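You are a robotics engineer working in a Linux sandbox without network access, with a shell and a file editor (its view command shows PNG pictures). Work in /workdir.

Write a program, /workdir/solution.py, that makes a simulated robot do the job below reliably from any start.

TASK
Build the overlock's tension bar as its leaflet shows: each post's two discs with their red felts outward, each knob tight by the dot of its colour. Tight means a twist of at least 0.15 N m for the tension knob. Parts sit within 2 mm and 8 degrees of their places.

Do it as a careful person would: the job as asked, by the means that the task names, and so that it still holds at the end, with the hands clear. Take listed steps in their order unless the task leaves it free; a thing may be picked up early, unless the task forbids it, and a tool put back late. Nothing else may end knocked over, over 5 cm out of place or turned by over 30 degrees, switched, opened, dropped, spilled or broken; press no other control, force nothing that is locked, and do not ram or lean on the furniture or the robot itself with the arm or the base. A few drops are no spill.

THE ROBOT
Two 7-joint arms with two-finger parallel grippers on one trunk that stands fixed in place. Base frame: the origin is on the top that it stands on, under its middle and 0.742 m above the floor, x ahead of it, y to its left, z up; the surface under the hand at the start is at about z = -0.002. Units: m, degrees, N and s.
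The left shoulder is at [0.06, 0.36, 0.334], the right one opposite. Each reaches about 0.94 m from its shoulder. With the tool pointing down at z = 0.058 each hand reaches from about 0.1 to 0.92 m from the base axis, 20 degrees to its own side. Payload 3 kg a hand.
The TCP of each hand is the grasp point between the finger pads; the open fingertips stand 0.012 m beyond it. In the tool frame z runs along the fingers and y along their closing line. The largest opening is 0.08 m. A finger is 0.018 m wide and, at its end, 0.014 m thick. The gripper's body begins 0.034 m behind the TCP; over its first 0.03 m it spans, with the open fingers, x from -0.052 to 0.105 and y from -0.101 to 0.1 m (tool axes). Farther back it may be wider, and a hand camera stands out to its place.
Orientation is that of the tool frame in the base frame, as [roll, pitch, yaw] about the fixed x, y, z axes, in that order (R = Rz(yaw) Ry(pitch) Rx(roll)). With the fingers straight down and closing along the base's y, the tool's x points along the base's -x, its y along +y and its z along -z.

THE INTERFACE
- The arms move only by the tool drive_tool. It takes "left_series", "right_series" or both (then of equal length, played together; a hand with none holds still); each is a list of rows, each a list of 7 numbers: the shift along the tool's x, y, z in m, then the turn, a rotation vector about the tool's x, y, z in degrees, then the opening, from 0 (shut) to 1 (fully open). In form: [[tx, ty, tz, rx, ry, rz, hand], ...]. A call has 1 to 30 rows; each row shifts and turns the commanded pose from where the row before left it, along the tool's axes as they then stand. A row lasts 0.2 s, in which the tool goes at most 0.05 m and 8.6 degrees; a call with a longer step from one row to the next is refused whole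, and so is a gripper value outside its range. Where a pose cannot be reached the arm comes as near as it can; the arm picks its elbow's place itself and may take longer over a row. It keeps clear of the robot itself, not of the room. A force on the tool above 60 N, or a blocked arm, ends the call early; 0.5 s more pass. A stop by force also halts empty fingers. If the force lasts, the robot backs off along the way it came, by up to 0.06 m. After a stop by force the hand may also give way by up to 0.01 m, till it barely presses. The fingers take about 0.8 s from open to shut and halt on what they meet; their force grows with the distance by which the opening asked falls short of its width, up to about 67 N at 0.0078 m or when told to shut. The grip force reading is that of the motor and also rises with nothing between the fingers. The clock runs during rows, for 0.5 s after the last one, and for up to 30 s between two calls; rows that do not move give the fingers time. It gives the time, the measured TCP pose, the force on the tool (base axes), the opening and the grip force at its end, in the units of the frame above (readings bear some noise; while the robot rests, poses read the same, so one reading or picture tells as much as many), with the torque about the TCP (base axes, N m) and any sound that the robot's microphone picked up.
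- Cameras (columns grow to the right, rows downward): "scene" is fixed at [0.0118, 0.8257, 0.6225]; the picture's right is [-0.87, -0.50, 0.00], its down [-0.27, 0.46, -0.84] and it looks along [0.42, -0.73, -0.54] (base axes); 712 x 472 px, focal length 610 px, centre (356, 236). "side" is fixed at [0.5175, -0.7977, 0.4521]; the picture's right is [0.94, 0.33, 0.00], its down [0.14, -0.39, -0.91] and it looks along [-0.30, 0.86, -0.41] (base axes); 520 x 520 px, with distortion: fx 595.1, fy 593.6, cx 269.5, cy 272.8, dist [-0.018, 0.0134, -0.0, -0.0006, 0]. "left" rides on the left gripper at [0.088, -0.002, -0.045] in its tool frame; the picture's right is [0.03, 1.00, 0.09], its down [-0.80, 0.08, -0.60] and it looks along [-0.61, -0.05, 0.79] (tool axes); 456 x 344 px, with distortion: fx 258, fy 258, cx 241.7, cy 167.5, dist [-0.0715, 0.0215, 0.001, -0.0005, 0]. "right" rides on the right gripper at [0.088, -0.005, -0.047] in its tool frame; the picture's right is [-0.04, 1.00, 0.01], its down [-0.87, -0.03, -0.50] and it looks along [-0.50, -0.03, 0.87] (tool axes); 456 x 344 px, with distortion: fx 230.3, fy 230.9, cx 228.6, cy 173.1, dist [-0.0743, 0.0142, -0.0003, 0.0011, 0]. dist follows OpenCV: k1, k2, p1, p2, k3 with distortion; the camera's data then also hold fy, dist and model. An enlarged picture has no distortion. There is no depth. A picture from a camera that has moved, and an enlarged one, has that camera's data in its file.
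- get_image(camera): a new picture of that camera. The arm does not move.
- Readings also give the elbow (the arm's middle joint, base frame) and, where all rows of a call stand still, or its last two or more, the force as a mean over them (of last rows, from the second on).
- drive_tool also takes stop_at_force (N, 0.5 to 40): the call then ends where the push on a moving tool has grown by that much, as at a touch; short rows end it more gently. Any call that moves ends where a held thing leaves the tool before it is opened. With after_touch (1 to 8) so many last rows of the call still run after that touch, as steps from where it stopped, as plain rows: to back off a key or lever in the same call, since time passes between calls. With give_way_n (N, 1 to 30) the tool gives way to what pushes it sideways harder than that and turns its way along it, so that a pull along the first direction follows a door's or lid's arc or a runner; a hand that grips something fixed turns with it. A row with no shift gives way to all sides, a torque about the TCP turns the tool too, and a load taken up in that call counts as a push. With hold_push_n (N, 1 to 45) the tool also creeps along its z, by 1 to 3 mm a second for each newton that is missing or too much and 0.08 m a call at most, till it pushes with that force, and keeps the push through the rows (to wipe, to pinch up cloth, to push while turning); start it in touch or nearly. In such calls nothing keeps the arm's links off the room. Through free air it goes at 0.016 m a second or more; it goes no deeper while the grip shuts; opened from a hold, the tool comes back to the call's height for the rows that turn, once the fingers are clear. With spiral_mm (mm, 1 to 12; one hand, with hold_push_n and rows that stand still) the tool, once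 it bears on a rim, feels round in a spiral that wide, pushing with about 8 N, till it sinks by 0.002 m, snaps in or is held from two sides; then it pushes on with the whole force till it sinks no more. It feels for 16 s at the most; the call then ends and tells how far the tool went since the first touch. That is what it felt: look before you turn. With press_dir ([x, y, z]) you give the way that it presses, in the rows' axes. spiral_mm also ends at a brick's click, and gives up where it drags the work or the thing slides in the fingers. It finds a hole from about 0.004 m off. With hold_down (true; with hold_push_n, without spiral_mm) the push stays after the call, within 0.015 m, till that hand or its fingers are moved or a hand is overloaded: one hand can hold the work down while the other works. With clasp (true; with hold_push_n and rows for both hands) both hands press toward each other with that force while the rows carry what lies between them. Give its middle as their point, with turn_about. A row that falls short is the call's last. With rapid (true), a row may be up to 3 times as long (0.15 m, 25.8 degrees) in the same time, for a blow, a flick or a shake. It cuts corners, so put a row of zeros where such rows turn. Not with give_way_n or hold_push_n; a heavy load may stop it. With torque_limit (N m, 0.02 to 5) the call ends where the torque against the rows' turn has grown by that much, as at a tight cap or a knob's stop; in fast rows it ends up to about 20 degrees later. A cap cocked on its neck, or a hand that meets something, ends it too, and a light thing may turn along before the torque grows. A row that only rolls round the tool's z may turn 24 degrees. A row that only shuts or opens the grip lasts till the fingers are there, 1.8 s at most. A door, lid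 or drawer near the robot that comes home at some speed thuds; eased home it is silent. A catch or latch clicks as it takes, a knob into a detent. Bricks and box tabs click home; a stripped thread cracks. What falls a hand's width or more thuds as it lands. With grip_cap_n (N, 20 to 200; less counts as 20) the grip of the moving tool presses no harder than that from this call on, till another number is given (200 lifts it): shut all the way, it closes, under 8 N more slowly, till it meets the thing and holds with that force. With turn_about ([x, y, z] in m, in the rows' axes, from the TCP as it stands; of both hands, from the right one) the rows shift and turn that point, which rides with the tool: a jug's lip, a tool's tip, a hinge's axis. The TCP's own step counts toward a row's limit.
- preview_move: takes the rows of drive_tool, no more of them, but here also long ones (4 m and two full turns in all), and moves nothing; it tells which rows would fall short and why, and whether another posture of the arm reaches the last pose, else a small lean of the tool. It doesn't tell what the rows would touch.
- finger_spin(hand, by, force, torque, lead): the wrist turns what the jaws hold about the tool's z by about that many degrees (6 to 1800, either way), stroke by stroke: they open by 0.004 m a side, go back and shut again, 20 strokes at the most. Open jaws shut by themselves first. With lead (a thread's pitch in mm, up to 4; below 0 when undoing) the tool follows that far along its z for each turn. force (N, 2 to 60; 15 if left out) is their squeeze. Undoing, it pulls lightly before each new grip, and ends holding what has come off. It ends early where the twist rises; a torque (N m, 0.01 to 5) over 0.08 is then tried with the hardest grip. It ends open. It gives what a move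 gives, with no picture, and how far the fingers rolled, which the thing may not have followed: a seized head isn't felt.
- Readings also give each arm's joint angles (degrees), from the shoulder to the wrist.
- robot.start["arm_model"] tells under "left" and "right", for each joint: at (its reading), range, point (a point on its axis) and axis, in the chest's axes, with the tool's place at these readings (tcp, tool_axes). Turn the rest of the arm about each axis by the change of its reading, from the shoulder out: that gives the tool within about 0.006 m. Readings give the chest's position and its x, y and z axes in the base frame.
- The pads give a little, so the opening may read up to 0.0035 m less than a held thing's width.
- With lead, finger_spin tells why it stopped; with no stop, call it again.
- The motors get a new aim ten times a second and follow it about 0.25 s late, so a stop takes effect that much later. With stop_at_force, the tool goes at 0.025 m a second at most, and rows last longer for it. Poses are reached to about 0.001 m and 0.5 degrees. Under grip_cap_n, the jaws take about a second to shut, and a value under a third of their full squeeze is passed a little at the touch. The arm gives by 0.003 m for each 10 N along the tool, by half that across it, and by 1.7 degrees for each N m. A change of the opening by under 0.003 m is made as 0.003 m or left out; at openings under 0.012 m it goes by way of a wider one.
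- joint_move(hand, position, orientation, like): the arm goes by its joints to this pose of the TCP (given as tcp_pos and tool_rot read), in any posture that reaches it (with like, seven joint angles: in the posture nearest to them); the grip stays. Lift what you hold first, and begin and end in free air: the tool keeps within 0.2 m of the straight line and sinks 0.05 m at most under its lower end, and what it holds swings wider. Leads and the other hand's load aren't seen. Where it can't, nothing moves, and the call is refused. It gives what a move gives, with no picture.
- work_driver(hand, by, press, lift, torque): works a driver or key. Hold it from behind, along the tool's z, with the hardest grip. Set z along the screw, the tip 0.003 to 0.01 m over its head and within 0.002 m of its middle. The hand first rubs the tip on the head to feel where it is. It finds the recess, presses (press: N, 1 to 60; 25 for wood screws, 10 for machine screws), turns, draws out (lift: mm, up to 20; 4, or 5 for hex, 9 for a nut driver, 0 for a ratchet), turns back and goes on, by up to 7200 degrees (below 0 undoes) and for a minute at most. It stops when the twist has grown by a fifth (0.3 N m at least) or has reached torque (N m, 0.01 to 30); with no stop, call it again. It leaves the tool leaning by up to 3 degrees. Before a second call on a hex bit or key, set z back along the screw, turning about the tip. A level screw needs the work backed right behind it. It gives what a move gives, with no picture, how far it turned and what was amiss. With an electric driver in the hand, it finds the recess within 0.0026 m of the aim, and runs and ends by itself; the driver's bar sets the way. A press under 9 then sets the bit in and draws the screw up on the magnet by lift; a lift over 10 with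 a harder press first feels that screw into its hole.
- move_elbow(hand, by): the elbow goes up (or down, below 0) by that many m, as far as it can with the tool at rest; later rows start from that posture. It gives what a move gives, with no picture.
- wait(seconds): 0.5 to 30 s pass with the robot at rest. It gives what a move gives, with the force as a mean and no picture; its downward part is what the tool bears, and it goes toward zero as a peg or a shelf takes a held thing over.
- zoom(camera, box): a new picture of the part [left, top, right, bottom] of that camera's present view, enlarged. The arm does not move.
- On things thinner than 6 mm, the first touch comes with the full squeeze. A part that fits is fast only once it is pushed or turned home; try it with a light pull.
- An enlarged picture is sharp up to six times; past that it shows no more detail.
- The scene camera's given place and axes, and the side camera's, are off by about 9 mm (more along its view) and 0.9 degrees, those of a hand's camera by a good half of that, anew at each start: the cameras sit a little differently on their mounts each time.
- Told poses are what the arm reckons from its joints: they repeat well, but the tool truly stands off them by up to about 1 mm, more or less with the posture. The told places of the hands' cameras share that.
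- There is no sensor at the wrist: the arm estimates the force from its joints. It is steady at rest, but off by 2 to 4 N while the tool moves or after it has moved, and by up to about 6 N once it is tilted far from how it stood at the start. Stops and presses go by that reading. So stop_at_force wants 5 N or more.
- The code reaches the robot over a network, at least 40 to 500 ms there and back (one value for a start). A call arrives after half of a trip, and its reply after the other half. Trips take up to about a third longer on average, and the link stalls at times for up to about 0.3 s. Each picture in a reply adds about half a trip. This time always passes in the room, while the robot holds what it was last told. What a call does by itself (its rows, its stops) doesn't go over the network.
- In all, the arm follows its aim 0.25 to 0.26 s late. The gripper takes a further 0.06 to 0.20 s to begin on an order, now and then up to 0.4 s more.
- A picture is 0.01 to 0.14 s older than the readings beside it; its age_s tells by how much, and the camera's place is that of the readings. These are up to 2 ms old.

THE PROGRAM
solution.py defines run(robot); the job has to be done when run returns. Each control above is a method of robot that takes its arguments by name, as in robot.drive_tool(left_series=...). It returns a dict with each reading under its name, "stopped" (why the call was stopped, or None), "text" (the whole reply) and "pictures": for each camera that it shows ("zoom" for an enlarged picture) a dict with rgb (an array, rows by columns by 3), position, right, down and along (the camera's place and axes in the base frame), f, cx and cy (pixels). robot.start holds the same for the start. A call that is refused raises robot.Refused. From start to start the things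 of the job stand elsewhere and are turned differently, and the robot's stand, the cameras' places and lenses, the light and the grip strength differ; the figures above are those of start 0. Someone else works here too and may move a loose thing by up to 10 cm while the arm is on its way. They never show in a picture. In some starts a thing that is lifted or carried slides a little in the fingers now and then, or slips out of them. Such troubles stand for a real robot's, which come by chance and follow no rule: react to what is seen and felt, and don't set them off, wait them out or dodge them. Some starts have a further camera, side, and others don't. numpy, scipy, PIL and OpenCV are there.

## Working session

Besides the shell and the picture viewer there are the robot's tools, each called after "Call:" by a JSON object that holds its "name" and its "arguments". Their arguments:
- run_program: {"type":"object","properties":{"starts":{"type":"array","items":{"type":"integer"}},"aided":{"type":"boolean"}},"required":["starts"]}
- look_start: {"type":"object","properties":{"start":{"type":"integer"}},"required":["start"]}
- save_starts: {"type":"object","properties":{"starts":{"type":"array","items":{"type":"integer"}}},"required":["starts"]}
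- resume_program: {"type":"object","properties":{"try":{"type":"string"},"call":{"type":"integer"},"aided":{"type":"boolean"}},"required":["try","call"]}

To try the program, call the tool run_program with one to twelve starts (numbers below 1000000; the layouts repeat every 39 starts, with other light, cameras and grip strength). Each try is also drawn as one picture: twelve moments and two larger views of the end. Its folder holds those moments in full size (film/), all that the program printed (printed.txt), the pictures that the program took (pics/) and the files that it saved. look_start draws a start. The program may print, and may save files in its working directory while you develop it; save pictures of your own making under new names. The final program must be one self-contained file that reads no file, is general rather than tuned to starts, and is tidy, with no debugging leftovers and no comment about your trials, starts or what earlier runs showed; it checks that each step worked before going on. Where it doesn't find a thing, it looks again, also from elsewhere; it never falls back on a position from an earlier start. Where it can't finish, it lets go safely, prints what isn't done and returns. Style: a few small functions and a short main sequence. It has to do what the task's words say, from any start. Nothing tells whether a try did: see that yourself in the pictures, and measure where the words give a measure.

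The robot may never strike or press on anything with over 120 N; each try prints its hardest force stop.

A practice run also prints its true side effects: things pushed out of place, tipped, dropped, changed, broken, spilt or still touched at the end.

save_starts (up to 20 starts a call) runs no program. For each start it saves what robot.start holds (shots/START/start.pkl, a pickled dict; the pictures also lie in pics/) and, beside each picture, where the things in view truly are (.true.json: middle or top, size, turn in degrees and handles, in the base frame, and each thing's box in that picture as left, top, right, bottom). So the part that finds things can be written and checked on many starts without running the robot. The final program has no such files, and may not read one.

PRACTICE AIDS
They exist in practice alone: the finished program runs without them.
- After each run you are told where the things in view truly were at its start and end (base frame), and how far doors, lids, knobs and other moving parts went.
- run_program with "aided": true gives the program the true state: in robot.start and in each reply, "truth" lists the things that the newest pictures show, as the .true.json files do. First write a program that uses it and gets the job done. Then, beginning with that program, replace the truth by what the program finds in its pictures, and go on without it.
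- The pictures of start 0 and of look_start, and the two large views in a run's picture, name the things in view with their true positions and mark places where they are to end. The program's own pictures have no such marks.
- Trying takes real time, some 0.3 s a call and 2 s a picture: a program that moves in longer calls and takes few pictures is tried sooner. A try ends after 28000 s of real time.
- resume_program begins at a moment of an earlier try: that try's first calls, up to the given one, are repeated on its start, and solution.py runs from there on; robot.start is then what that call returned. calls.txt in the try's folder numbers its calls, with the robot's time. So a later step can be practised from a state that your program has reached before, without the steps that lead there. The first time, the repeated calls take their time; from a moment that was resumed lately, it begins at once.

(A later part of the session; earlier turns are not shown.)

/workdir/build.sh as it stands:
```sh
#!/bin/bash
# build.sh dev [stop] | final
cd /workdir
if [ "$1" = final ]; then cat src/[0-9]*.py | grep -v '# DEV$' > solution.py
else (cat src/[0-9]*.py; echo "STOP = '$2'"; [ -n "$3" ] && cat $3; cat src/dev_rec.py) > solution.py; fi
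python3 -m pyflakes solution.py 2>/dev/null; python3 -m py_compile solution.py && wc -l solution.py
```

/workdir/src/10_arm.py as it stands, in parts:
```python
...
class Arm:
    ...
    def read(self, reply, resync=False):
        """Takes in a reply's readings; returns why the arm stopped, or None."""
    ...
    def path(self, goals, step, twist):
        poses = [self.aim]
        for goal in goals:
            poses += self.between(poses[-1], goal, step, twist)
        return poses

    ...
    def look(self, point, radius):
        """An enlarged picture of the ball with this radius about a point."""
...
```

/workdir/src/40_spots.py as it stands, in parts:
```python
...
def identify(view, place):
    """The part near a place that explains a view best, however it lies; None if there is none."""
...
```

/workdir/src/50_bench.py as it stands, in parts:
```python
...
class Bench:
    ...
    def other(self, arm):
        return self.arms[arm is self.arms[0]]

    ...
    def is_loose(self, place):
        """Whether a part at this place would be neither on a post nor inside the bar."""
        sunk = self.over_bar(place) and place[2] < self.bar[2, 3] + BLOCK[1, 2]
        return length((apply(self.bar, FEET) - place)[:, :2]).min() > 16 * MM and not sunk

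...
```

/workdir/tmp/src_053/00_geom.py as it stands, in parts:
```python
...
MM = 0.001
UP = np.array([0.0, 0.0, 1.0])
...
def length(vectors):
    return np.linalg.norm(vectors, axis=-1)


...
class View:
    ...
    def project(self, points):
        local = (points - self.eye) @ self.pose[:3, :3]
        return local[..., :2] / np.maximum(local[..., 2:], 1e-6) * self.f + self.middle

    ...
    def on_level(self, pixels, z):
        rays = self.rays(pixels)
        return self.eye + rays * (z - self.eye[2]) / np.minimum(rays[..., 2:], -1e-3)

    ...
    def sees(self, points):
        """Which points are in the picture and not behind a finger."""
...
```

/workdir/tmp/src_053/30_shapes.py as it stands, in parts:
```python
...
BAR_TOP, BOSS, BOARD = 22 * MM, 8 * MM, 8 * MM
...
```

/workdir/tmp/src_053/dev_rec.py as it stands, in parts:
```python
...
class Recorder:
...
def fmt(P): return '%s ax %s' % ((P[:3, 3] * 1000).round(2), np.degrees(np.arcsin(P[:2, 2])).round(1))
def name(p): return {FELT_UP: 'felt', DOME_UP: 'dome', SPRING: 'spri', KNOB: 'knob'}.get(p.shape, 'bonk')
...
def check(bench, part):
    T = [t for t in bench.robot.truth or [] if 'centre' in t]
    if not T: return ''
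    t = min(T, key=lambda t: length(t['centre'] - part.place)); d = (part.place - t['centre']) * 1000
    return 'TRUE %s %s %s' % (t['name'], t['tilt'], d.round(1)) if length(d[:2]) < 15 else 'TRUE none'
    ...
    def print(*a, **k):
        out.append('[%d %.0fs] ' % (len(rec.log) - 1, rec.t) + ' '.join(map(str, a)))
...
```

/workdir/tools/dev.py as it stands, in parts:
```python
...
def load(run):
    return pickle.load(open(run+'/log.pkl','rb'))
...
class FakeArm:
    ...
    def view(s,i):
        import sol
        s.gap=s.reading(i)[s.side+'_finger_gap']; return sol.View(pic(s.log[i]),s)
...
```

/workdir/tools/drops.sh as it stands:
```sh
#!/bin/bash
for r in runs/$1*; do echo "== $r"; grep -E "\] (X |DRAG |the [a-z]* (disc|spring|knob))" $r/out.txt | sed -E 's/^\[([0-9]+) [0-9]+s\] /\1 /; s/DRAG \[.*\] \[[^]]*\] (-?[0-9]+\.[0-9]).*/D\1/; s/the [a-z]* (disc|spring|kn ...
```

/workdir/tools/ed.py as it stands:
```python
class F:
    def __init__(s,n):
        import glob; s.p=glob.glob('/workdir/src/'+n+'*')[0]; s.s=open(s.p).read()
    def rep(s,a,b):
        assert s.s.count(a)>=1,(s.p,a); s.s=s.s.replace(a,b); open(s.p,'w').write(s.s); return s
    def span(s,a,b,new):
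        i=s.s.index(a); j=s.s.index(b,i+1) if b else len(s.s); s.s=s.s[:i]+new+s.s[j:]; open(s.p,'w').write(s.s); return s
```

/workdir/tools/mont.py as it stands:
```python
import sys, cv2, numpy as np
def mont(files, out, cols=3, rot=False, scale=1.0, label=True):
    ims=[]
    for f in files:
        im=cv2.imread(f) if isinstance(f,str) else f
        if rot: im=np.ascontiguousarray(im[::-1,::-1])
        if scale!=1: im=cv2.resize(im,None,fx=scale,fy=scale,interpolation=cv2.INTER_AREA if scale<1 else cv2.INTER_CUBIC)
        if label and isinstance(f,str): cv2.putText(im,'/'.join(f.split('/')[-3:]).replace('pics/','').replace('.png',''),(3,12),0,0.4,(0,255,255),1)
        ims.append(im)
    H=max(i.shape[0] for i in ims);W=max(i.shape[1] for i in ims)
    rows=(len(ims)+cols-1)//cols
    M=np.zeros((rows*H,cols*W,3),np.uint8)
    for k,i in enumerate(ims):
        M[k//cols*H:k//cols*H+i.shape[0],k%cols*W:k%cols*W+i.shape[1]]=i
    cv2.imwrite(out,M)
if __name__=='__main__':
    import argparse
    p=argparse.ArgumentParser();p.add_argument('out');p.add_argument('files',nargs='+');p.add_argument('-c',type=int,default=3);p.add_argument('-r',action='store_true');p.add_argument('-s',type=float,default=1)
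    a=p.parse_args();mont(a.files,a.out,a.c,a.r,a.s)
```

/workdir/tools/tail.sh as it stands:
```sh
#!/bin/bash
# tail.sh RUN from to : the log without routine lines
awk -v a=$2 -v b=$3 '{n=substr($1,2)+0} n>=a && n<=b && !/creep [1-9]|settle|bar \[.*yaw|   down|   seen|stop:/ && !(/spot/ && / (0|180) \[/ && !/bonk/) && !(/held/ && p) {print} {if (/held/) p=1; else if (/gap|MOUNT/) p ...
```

```bash
cd /workdir && tools/drops.sh 054 | cut -c1-260; grep -n "passed its limit" runs/054_start4/out.txt | cut -c1-260
```

```text
== runs/054_start11
414 @black spring leaf|449 diff|494 stood
576 @white spring leaf|610 stood|615 diff|649 stood|656 diff|678 stood|724 X stage: out of reach
732 @yellow knob leaf|776 stood|884 X stage: out of reach
890 @blue knob top|906 this is a red knob|921 this is a green knob|939 D0.8
2 plain
== runs/054_start14
|118 D-0.1
474 @black spring top|508 this is a white spring+++
619 @white spring top|676 X nostage
712 @yellow knob leaf|740 stood
839 @red knob leaf|864 stood|902 it does not sit on its post|1010 X nostage
3 plain
== runs/054_start16
388 @disc top|445 X nostage|484 X stage: out of reach
489 @black spring leaf|494 this is a white spring|499 diff|516 this is a white spring+
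607 @white spring open|680 X nostage
711 @yellow knob leaf|818 X nostage
874 @blue knob leaf|884 diff|920 stood|943 the bar is no longer where it was
1 plain
== runs/054_start2
|117 D0.3
455 @black spring top|488 X stage: this is a white spring+
540 @black spring leaf|545 this is a white spring|576 stood
619 @white spring leaf|624 diff
710 @white spring top|773 stood
898 @green knob leaf|936 stood|947 diff|971 stood
2 plain
== runs/054_start20
356 @disc top|424 X stage: this is a white spring
449 @black spring leaf|459 nohand+|489 D-0.6|550 this is a white spring+|632 D8.4|650 this is a white spring+|744 D8.4|760 this is a white spring++|790 diff|850 D8.3|867 this is a white spring+|889 FAIL
909 @white spring side|914 diff
964 @white spring leaf|999 stood|1004 this is a black spring|1036 stood|1041 diff
1215 @blue knob open|1243 stood|1248 diff
3 plain
== runs/054_start22
516 @black spring leaf|551 stood
594 @white spring top|651 X stage: out of reach+
661 @white spring leaf|747 stood|754 diff|788 stood
906 @green knob leaf|938 stood
982 @blue knob open|1011 stood
4 plain
== runs/054_start25
|125 D0.0
437 @disc top|505 this is a white spring+|562 X stage: this is a white spring+|623 X stage: out of reach|626 X stage: the left arm stopped: stopped in row 
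634 @black spring leaf|639 this is a white spring+|725 X stage: out of reach
789 @white spring open|833 stood
914 @red knob open|940 stood+|970 diff|1010 X stage: out of reach+
1024 @green knob top|1074 X stage: out of reach
3 plain
== runs/054_start4
342 @disc top|418 X stage: the right arm stopped: stopped in row|422 X stage: limit|429 X stage: out of reach
435 @black spring leaf|440 this is a white spring+
595 @white spring leaf|648 X nostage
2 plain
252:[422 681s]    stop: stopped in row 8 (right hand): the force on the tool passed its limit at 100 N (the readings are from after the stop); the commanded pose is now the m [ 601.9 -210.2  227.1] [ 10.7  44.7 -10.3  74.4  36.  118.8  16.5]
253:[422 681s] X stage: the right arm stopped: stopped in row 8 (right hand): the force on the tool passed its limit at 100 N (the readings are from after the stop); the commanded pose is now the measured one
```

```bash
cd /workdir && tools/tail.sh runs/054_start20 449 680 170 | grep -v MOUNT | head -50
```

```text
[449 559s] X DROP black spring leaf [ 0.4417 -0.1531 0.0446]
[457 569s] spot spring spri [ 466.75 -149.95 -1.03] ax [47.2 42.8] 0.91 TRUE needle spring 90 [ 0.8 0. -1. ]
[459 569s] the black spring on the red post: no hand can get there
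[461 577s] the black spring on the red post: no hand can get there
[469 580s] spot spring spri [ 466.72 -149.9 -0.9 ] ax [47.2 42.8] 0.91 TRUE needle spring 90 [ 0.7 0.1 -0.9]
[474 588s] spot black spring spri [ 466.27 -149.49 -0.39] ax [-47.1 -42.9] 0.94 TRUE needle spring 90 [ 0.3 0.5 -0.4]
[485 599s] option right cost 4.0 (best 4.0) reach 0.46 lean 0 room 3.1 [ 0.4559 27.8737 0.0214 -15. ]
[489 610s] creep 0 [ 0.3 -0.24 2.33]
[489 610s] DRAG [ 0.4631 -0.1471 0.0094] [-0.0238 0.0183 0. ] -0.6710666228664751 [ 21.1 25. 4.8 143. -10.3 12.3 50.5]
[490 616s] DRAGGED 28.728933377133522 [1.6, 1.1, 8.7]
[495 620s] spot spring spri [ 454.97 -140.87 -0.84] ax [-44.7 -45.3] 0.89 TRUE needle spring 90 [ 1. 1.1 -0.8]
[505 626s] spot spring spri [ 454.84 -141.11 -0.37] ax [44.8 45.2] 0.83 TRUE needle spring 90 [ 0.8 0.9 -0.4]
[543 674s] spot blue knob knob [379.48 333.56 5.87] ax [ 0.7 -1. ] 0.93 TRUE none
[547 680s] option right cost 3.5 (best 3.5) reach 0.76 lean 0 room 24.1 [ 0.7587 70.668 0.0217 71.6643]
[550 690s] the black spring on the red post: this is a white spring
[567 711s] spot blue knob knob [379.37 333.79 5.85] ax [ 0.6 -0.9] 0.93 TRUE none
[569 715s] option right cost 2.7 (best 2.7) reach 0.76 lean 0 room 36.0 [ 0.7601 70.7369 0.0244 120. ]
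[572 724s] the black spring on the red post: this is a white spring
[588 745s] spot blue knob knob [379.49 333.51 5.91] ax [ 0.6 -0.9] 0.93 TRUE none
[605 764s] spot spring spri [ 454.79 -140.87 -0.21] ax [44.7 45.3] 0.82 TRUE needle spring 90 [ 0.8 1.1 -0.2]
[627 800s] tucked left [ 46.7 13.2 -52.5 148.1 -155.6 -27.1 33. ]
[628 800s] option left cost 3.1 (best 3.1) reach 0.25 lean 0 room 32.3 [ 0.249 -1.4857 0.0196 -120. ]
[632 809s] creep 0 [ 0.37 -0.54 11.43]
[632 809s] DRAG [0.309 0.3533 0.0076] [-0.015 -0.026 0. ] 8.428933377133529 [ 8.3 19.7 -20. 155.1 -132.5 -9.1 1.7]
[633 814s] DRAGGED 36.328933377133524 [2.3, 4.0, 16.0]
[641 829s] spot blue knob knob [379.05 333.55 5.55] ax [ 0.9 -0.3] 0.93 TRUE none
[647 836s] option right cost 2.2 (best 2.2) reach 0.73 lean 0 room 26.3 [ 0.7323 71.2297 0.0275 120. ]
[650 845s] the black spring on the red post: this is a white spring
[673 873s] spot blue knob knob [379.02 333.42 5.54] ax [ 0.7 -0.8] 0.93 TRUE none
[678 878s] option right cost 3.5 (best 3.5) reach 0.73 lean 1 room 33.6 [ 0.7315 71.2156 0.0248 74.8999]
```

```bash
cd /workdir && for r in runs/054*; do grep -E "option|held|stood|other|part \[" $r/out.txt | grep -B4 -A2 "stood upright" | sed -E 's/ on bar.*//; s/^\[([0-9]+) [0-9]+s\]/\1/; s/\(best[^)]*\)//; s/ +/ /g; s/reach [0-9.]* //; s/(room [-0-9.]*) \[.*/\1/; s/held \[[^]]*\]/held/; s/the .* stood.*/STOOD/; s/(part|other).* ax (\[[^]]*\]).*/\1 \2/; s/option (l|r)[a-z]*/\1/' | tr '\n' '|' | sed 's/|--|/\n/g' | sed -E 's/\|[0-9]+ /|/g' ; echo; done
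```

```text
476 r cost 13.0 lean 30 room 7.9|part [ 70.1 -19.9]|held ax [-59.7 0.5] 0.96|r cost 9.4 lean 24 room 9.2|STOOD|r cost 0.1 lean 0 room 23.2|part [ 0.2 -0.4]
592 r cost 18.4 lean 0 room 19.4|part [-14.5 -75.5]|held ax [-0. 89.9] 0.85|r cost 22.5 lean 24 room 17.4|STOOD|r cost 0.0 lean 0 room 15.3|other [59.9 30.1]|r cost 14.1 lean 24 room 17.5|part [60.2 29.8]|held ax [-66.1 0.4] 0.91|r cost 12.3 lean 18 room 17.3|STOOD|r cost 0.0 lean 0 room 17.2|other [-29.4 -60.6]|l cost 13.5 lean 30 room 10.5|part [-29.5 -60.5]|held ax [-60.7 0.4] 0.91|l cost 11.1 lean 18 room 17.2|STOOD|l cost 0.6 lean 0 room 36.5|part [0.4 0.1]
747 r cost 14.0 lean 36 room 2.4|part [-47.5 42.4]|held ax [-50.2 0.2] 0.97|r cost 8.0 lean 24 room 5.5|STOOD|r cost 0.1 lean 0 room 20.7|part [ 0.1 -0.1]|
720 l cost 18.1 lean 36 room 17.4|part [63. 27.]|held ax [-51.1 -0.4] 0.97|l cost 7.9 lean 24 room 5.8|STOOD|r cost 0.0 lean 0 room 39.7|part [-0.5 -0.1]
846 l cost 18.5 lean 0 room 9.8|part [-84. -5.9]|held ax [-89.6 -0. ] 0.94|l cost 17.1 lean 24 room 6.9|STOOD|l cost 11.9 lean 36 room 14.2|part [-57.2 -32.8]|
888 l cost 12.2 lean 36 room 15.0|part [-59.4 30.6]|held ax [-53.1 0.2] 0.95|l cost 8.2 lean 24 room 5.8|STOOD|l cost 0.0 lean 0 room 50.7|part [-0.6 -0.3]|
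557 r cost 16.1 lean 36 room 2.2|part [ 37.4 -52.6]|held ax [-53.9 -0.2] 0.92|r cost 8.9 lean 24 room 5.1|STOOD|r cost 0.1 lean 0 room 35.1|part [ 0.1 -0.4]
755 r cost 11.9 lean 36 room 12.8|part [-61.9 -28.1]|held ax [-54.7 -0.1] 0.81|r cost 9.4 lean 18 room 17.3|STOOD|r cost 0.0 lean 0 room 47.2|part [-0.8 -0.4]
918 r cost 18.6 lean 6 room 10.7|part [ 70.9 -19.1]|held ax [ 0.3 89.7] 0.99|r cost 22.5 lean 24 room 12.4|STOOD|r cost 15.1 lean 18 room 8.6|other [-89.7 -0.2]|l cost 12.9 lean 36 room 6.0|part [-89.3 0. ]|held ax [-53.6 -0.2] 0.94|l cost 8.4 lean 24 room 6.2|STOOD|l cost 0.0 lean 0 room 50.7|part [-0. -0.2]|
981 r cost 19.1 lean 24 room 1.9|part [-32. 58.]|held ax [-66.4 0.3] 0.97|r cost 10.8 lean 24 room 8.1|STOOD|r cost 0.0 lean 0 room 49.0|r cost 12.4 lean 36 room 6.4|part [ -5.7 -84.3]|held ax [-53.7 0.2] 0.87|r cost 9.0 lean 18 room 17.2|STOOD|r cost 0.0 lean 0 room 35.5|other [ 0.1 -0.3]
1224 r cost 17.2 lean 6 room 18.9|part [-30.5 59.5]|held ax [-81.1 0.3] 0.75|r cost 14.4 lean 24 room 8.3|STOOD|r cost 0.0 lean 0 room 37.2|other [-0.2 0.1]|
529 r cost 15.0 lean 18 room 8.0|part [77.8 12.2]|held ax [71.1 0.2] 0.87|r cost 10.2 lean 36 room 5.3|STOOD|r cost 0.0 lean 0 room 20.0|part [ 0.2 -0.1]
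729 r cost 15.0 lean 18 room 10.0|part [-20.6 69.4]|held ax [-72.5 0.1] 0.95|r cost 13.9 lean 18 room 16.2|STOOD|r cost 0.1 lean 0 room 17.8|other [-29.8 -60.2]|r cost 13.5 lean 30 room 11.1|part [-30.6 -59.4]|held ax [-58.8 0.2] 0.94|r cost 10.3 lean 24 room 4.6|STOOD|r cost 0.1 lean 0 room 16.6|part [0.2 0. ]
913 r cost 12.6 lean 36 room 10.6|part [-84.5 5.4]|held ax [-54.2 0.6] 0.91|r cost 7.7 lean 24 room 7.9|STOOD|r cost 0.1 lean 0 room 11.9|part [-0.1 -0.1]
988 r cost 14.7 lean 24 room 10.0|part [ 43.5 -46.5]|held ax [66.5 -0.6] 0.94|r cost 8.0 lean 36 room 8.5|STOOD|r cost 0.0 lean 0 room 11.5|part [-0.3 0.3]|
803 l cost 17.5 lean 30 room 11.5|part [ 55.9 -34.1]|held ax [-60.8 0.1] 0.94|l cost 10.7 lean 18 room 16.7|STOOD|r cost 3.1 lean 0 room 50.0|part [-0.1 0.1]
922 r cost 17.2 lean 6 room 12.4|part [ 40.5 -49.4]|held ax [ 0.6 89.4] 0.99|r cost 22.5 lean 0 room 8.4|STOOD|r cost 17.4 lean 6 room 10.5|part [-89.3 0.2]|held ax [84.8 0. ] 0.94|r cost 12.6 lean 36 room 10.7|STOOD|r cost 0.0 lean 0 room 13.6|other [0.4 0. ]|
```

```bash
cd /workdir && awk '{n=substr($1,2)+0} n>=850 && n<=950' runs/054_start16/out.txt | grep -v "settle\|creep [1-9]" | sed 's/ on bar.*//; s/  */ /g' | cut -c1-170
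```

```text
[850 1355s] bar [0.5379 0.2373 0.1621] [305.32 38.63 12.47] ax [-0. -0.] yaw -65.2 0.87
[851 1355s] held [-0.58 0.01 10.83] ax [0.6 0.1] 0.95
[854 1361s] held [-0.6 0.01 10.84] ax [ 0.6 -0.1] 0.95
[856 1364s] stop: stopped in row 3 (right hand): the force on the tool changed by as much as was asked; the commanded pose now lies on the row's line, as far along as t [
[857 1364s] held [-0.38 0.03 11.11] ax [ 1.1 -0.2] 0.95
[860 1368s] on post green knob [ 0.56 -1.05 46.73] ax [ 0.6 -0.5] 0.94
[861 1368s] option right cost 0.4 (best 0.4) reach 0.36 lean 0 room 16.8 [ 0.3604 27.7334 0.0146 45. ]
[863 1371s] seen blue knob [ 377.73 -192.03 7.11] ax [-0.1 -0.1] 0.95
[865 1375s] seen blue knob [ 377.64 -192.82 7.72] ax [-0.1 -0. ] 0.97
[865 1375s] part [ 377.79 -192.32 7.36] ax [-0.1 -0.3] TRUE none
[867 1380s] creep 0 [ 0.41 -0.58 -0.16]
[868 1382s] gap 25.7 [ 27.5 18.7 -0.3 159.8 -2.5 1.7 -15.4]
[870 1384s] held [-0.1 -0. 10.18] ax [ 0.7 -0. ] 0.94
[871 1384s] option right cost 6.4 (best 6.4) reach 0.33 lean 70 room 1.0 [ 0.3834 28.484 0.044 150. ]
[874 1396s] X DROP blue knob leaf [ 0.3981 -0.1775 0.0439]
[876 1401s] MOUNT blue knob 3 knob
[879 1407s] spot blue knob knob [ 408.53 -161.02 14.89] ax [ 55.7 -33.5] 0.87 TRUE none
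[880 1407s] option right cost 19.3 (best 19.3) reach 0.38 lean 18 room 9.6 [ 0.4003 29.9744 0.0215 146.271 ]
[882 1415s] seen blue knob [ 408.98 -159.59 16.02] ax [ 58.8 -31.1] 0.77
[884 1419s] seen blue knob [ 408.29 -159.33 12.3 ] ax [ 59.2 -30.8] 0.70
[884 1419s] other blue knob knob [ 408.12 -159.21 11.87] ax [-59. 31.] 0.95 TRUE none
[884 1419s] the blue knob on the blue post: it lies differently
[886 1424s] MOUNT blue knob 3 knob
[888 1430s] option left cost 12.2 (best 12.2) reach 0.51 lean 36 room 15.0 [ 0.6216 -56.3299 0.0175 -210.9894]
[891 1439s] seen blue knob [ 406.78 -158.08 12.8 ] ax [-59.6 30.4] 0.97
[893 1449s] seen blue knob [ 407.37 -158.49 11.41] ax [-59.1 30.8] 0.96
[893 1449s] part [ 407.26 -158.42 10.83] ax [-59.4 30.6] TRUE none
[895 1454s] creep 0 [-0.02 -0.57 -0.8 ]
[896 1456s] gap 26.1 [ 26.3 45.8 29.2 113.1 -115.7 29.5 -59.9]
[898 1458s] held [0.29 0. 6.31] ax [-53.1 0.2] 0.95
[914 1484s] option left cost 8.2 (best 8.2) reach 0.47 lean 24 room 5.8 [ 0.5274 -74.4775 0.0106 -120. ]
[918 1498s] creep 0 [ 0.15 0.6 -0.09]
[920 1502s] the blue knob on the blue post: it had to be stood upright first
[922 1506s] MOUNT blue knob 3 knob
[923 1506s] option left cost 0.0 (best 0.0) reach 0.53 lean 0 room 50.7 [ 0.5285 -74.623 0.0151 -120. ]
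[925 1508s] seen blue knob [ 202.2 -147.25 -1.12] ax [-0.7 -0.3] 0.95
[927 1513s] seen blue knob [ 202.29 -147. -0.62] ax [-0.4 -0.2] 0.96
[927 1513s] part [ 202.31 -147. -0.63] ax [-0.6 -0.3] TRUE none
[929 1518s] creep 0 [ 0.29 -0.1 0.43]
[930 1520s] gap 25.7 [ 65.5 32.9 7.2 128.9 -11.3 18.7 -37.7]
[932 1522s] held [ 0.22 0. 11.09] ax [-0.2 -0.2] 0.95
[933 1522s] option left cost 0.3 (best 0.3) reach 0.50 lean 0 room 13.5 [ 0.4956 -55.025 0.0727 -155.2461]
[937 1525s] bar [ 4.989 -4.3139 -0.0215] [310.75 34.5 12.4 ] ax [-0. 0.] yaw -65.5 0.25
[943 1532s] bar seen left [292.17 56.91 12.05] ax [ 0. -0.1] 0.97
[943 1532s] the blue knob on the blue post: the bar is no longer where it was
[944 1536s] MOUNT blue knob 3 knob
[945 1536s] option left cost 0.2 (best 0.2) reach 0.47 lean 0 room 13.5 [ 0.4733 -54.9705 0.0722 -154.7852]
[949 1542s] bar [-1.4126 -0.3907 0.0066] [290.73 56.47 11.97] ax [-0. 0.1] yaw -64.8 0.82
[950 1542s] held [ 0.17 0.02 11.15] ax [-0.3 -0.1] 0.94
```

```bash
cd /workdir && python3 -c "
import sys; sys.path.insert(0,'tools')
from dev import *
log=load('runs/054_start16')
for i in range(858,940):
    r=log[i][2]; t=[x for x in r.get('truth') or [] if x['name']=='tension bar']
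    f=[np.linalg.norm(r.get(s+'_wrist_force',[0,0,0])).round(1) for s in ('left','right')]
    if t: print(i,log[i][0],t[0]['centre'])
"
```

```text
858 drive_tool [0.302, 0.037, 0.02]
859 drive_tool [0.302, 0.037, 0.02]
860 zoom [0.302, 0.037, 0.02]
861 preview_move [0.302, 0.037, 0.02]
862 drive_tool [0.302, 0.037, 0.02]
863 zoom [0.302, 0.037, 0.02]
864 drive_tool [0.302, 0.037, 0.02]
865 zoom [0.302, 0.037, 0.02]
866 drive_tool [0.302, 0.037, 0.02]
867 drive_tool [0.302, 0.037, 0.02]
868 drive_tool [0.302, 0.037, 0.02]
869 drive_tool [0.302, 0.037, 0.02]
870 zoom [0.302, 0.037, 0.02]
871 preview_move [0.302, 0.037, 0.02]
872 drive_tool [0.302, 0.037, 0.02]
873 drive_tool [0.302, 0.037, 0.02]
874 drive_tool [0.302, 0.037, 0.02]
875 drive_tool [0.302, 0.037, 0.02]
876 drive_tool [0.302, 0.037, 0.02]
877 drive_tool [0.302, 0.037, 0.02]
878 zoom [0.302, 0.037, 0.02]
879 zoom [0.302, 0.037, 0.02]
880 preview_move [0.302, 0.037, 0.02]
881 drive_tool [0.302, 0.037, 0.02]
882 zoom [0.302, 0.037, 0.02]
883 drive_tool [0.302, 0.037, 0.02]
884 zoom [0.302, 0.037, 0.02]
885 drive_tool [0.302, 0.037, 0.02]
886 drive_tool [0.302, 0.037, 0.02]
887 drive_tool [0.302, 0.037, 0.02]
888 preview_move [0.302, 0.037, 0.02]
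889 drive_tool [0.302, 0.037, 0.02]
890 drive_tool [0.302, 0.037, 0.02]
891 zoom [0.302, 0.037, 0.02]
892 drive_tool [0.302, 0.037, 0.02]
893 zoom [0.302, 0.037, 0.02]
894 drive_tool [0.302, 0.037, 0.02]
895 drive_tool [0.302, 0.037, 0.02]
896 drive_tool [0.302, 0.037, 0.02]
897 drive_tool [0.302, 0.037, 0.02]
898 zoom [0.302, 0.037, 0.02]
899 drive_tool [0.289, 0.056, 0.02]
901 joint_move [0.289, 0.056, 0.02]
904 joint_move [0.289, 0.056, 0.02]
905 joint_move [0.289, 0.056, 0.02]
906 joint_move [0.289, 0.056, 0.02]
909 joint_move [0.289, 0.056, 0.02]
910 joint_move [0.289, 0.056, 0.02]
911 joint_move [0.289, 0.056, 0.02]
912 drive_tool [0.289, 0.056, 0.02]
913 zoom [0.289, 0.056, 0.02]
914 preview_move [0.289, 0.056, 0.02]
915 drive_tool [0.289, 0.056, 0.02]
916 drive_tool [0.289, 0.056, 0.02]
917 drive_tool [0.289, 0.056, 0.02]
918 drive_tool [0.289, 0.056, 0.02]
919 drive_tool [0.289, 0.056, 0.02]
920 drive_tool [0.289, 0.056, 0.02]
921 drive_tool [0.289, 0.056, 0.02]
922 drive_tool [0.289, 0.056, 0.02]
923 preview_move [0.289, 0.056, 0.02]
924 drive_tool [0.289, 0.056, 0.02]
925 zoom [0.289, 0.056, 0.02]
926 drive_tool [0.289, 0.056, 0.02]
927 zoom [0.289, 0.056, 0.02]
928 drive_tool [0.289, 0.056, 0.02]
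929 drive_tool [0.289, 0.056, 0.02]
930 drive_tool [0.289, 0.056, 0.02]
931 drive_tool [0.289, 0.056, 0.02]
932 zoom [0.289, 0.056, 0.02]
933 preview_move [0.289, 0.056, 0.02]
934 drive_tool [0.289, 0.056, 0.02]
935 zoom [0.289, 0.056, 0.02]
936 zoom [0.289, 0.056, 0.02]
937 zoom [0.289, 0.056, 0.02]
938 drive_tool [0.289, 0.056, 0.02]
939 zoom [0.289, 0.056, 0.02]
```

```bash
cd /workdir && cat > tmp/e.py <<'E'
import sys; sys.path.insert(0,'tools')
from ed import F
f=F('10')
f.rep('''    @property
    def tucked(self):
        return self.joints[4] < -90

''','')
f.rep('        self.white = None\n','        self.white, self.tucked = None, False\n')
f.rep('''        stopped = self.read(reply, resync=True)
        if stopped:''','''        stopped = self.read(reply, resync=True)
        self.tucked = self.joints[4] < -90
        if stopped:''')
f=F('60')
f.span('    bench.parts = [part for part in bench.parts if abs(part.place[1] - y)','def survey','''    known = bench.parts
    bench.parts = [part for part in known if abs(part.place[1] - y) > width - 0.01 or not view.sees(part.place[None])[0]]
    for place in places[:24]:
        part = identify(arm.look(place, 0.028), view.on_level(view.project(place), bench.table + 0.014))
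        if part and bench.is_loose(part.place):
            print("    spot", part.kind, name(part), fmt(part.pose), "%.2f" % part.score, check(bench, part))  # DEV
            part.kind = next((twin.kind for twin in part.twins(known) if twin.kind.endswith(part.kind)), part.kind)
            twins = part.twins(bench.parts)
            bench.parts = [other for other in bench.parts if other not in twins] + [max(twins + [part], key=lambda twin: twin.score)]


''')
F('40').rep('''> 6 else UP

''','''> 6 else UP

    def twins(self, parts):
        """Those of some sightings that are at this part's place."""
        return [other for other in parts if length((other.place - self.place)[:2]) < 14 * MM]

''')
F('70').rep('0.03 * way, BOARD + 2 * MM)','0.03 * way, 10 * MM if part.kind == "disc" else 4 * MM)')
E
python3 tmp/e.py; ./build.sh dev x; grep -n "tucked" src/*.py | grep -v DEV | cut -c1-170
grep -h -E "gap [0-9]|spin " runs/05[0-4]*/out.txt | sed -E 's/.*\[([^]]*)\][^[]*$/\1/' | awk 'NF==7 && $5<-60 {print int($5/20)*20, ($6<0?"neg":"pos")}' | sort | uniq -c
```

```text
1566 solution.py
src/10_arm.py:15:    """An arm works in its usual posture, or tucked: with the wrist turned over, to reach close to its own base."""
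src/10_arm.py:27:        self.white, self.tucked = None, False
src/10_arm.py:52:    def middle_heading(self, tool, tucked):
src/10_arm.py:53:        return bearing_of(tool[:3, 3] - self.base) - (195 if tucked else 45) * self.sign
src/10_arm.py:58:        heading = wrap(bearing_of(tool[:, 1]) - 90, self.middle_heading(tool, self.tucked))
src/10_arm.py:147:        self.tucked = self.joints[4] < -90
src/50_bench.py:107:    if arm.tucked:
src/50_bench.py:126:    if arm.tucked:
src/50_bench.py:135:    """Straightens an arm that is tucked or whose elbow has strayed."""
src/50_bench.py:142:    if arm.tucked:
src/50_bench.py:174:    if arm.tucked or length(arm.joints - USUAL_JOINTS) < 10:
src/70_work.py:135:    if not arm.tucked:
src/70_work.py:304:    arm.move(raised(arm.aim, np.interp(arm.polar(arm.aim)[0], [0.16, 0.22], [0.055, 0.1]) if arm.tucked else TRAVEL_HEIGHT), step=0.01)
      4 -100 pos
     55 -120 neg
      1 -120 pos
      4 -140 neg
     27 -140 pos
      1 -60 neg
     19 -60 pos
      8 -80 pos
```

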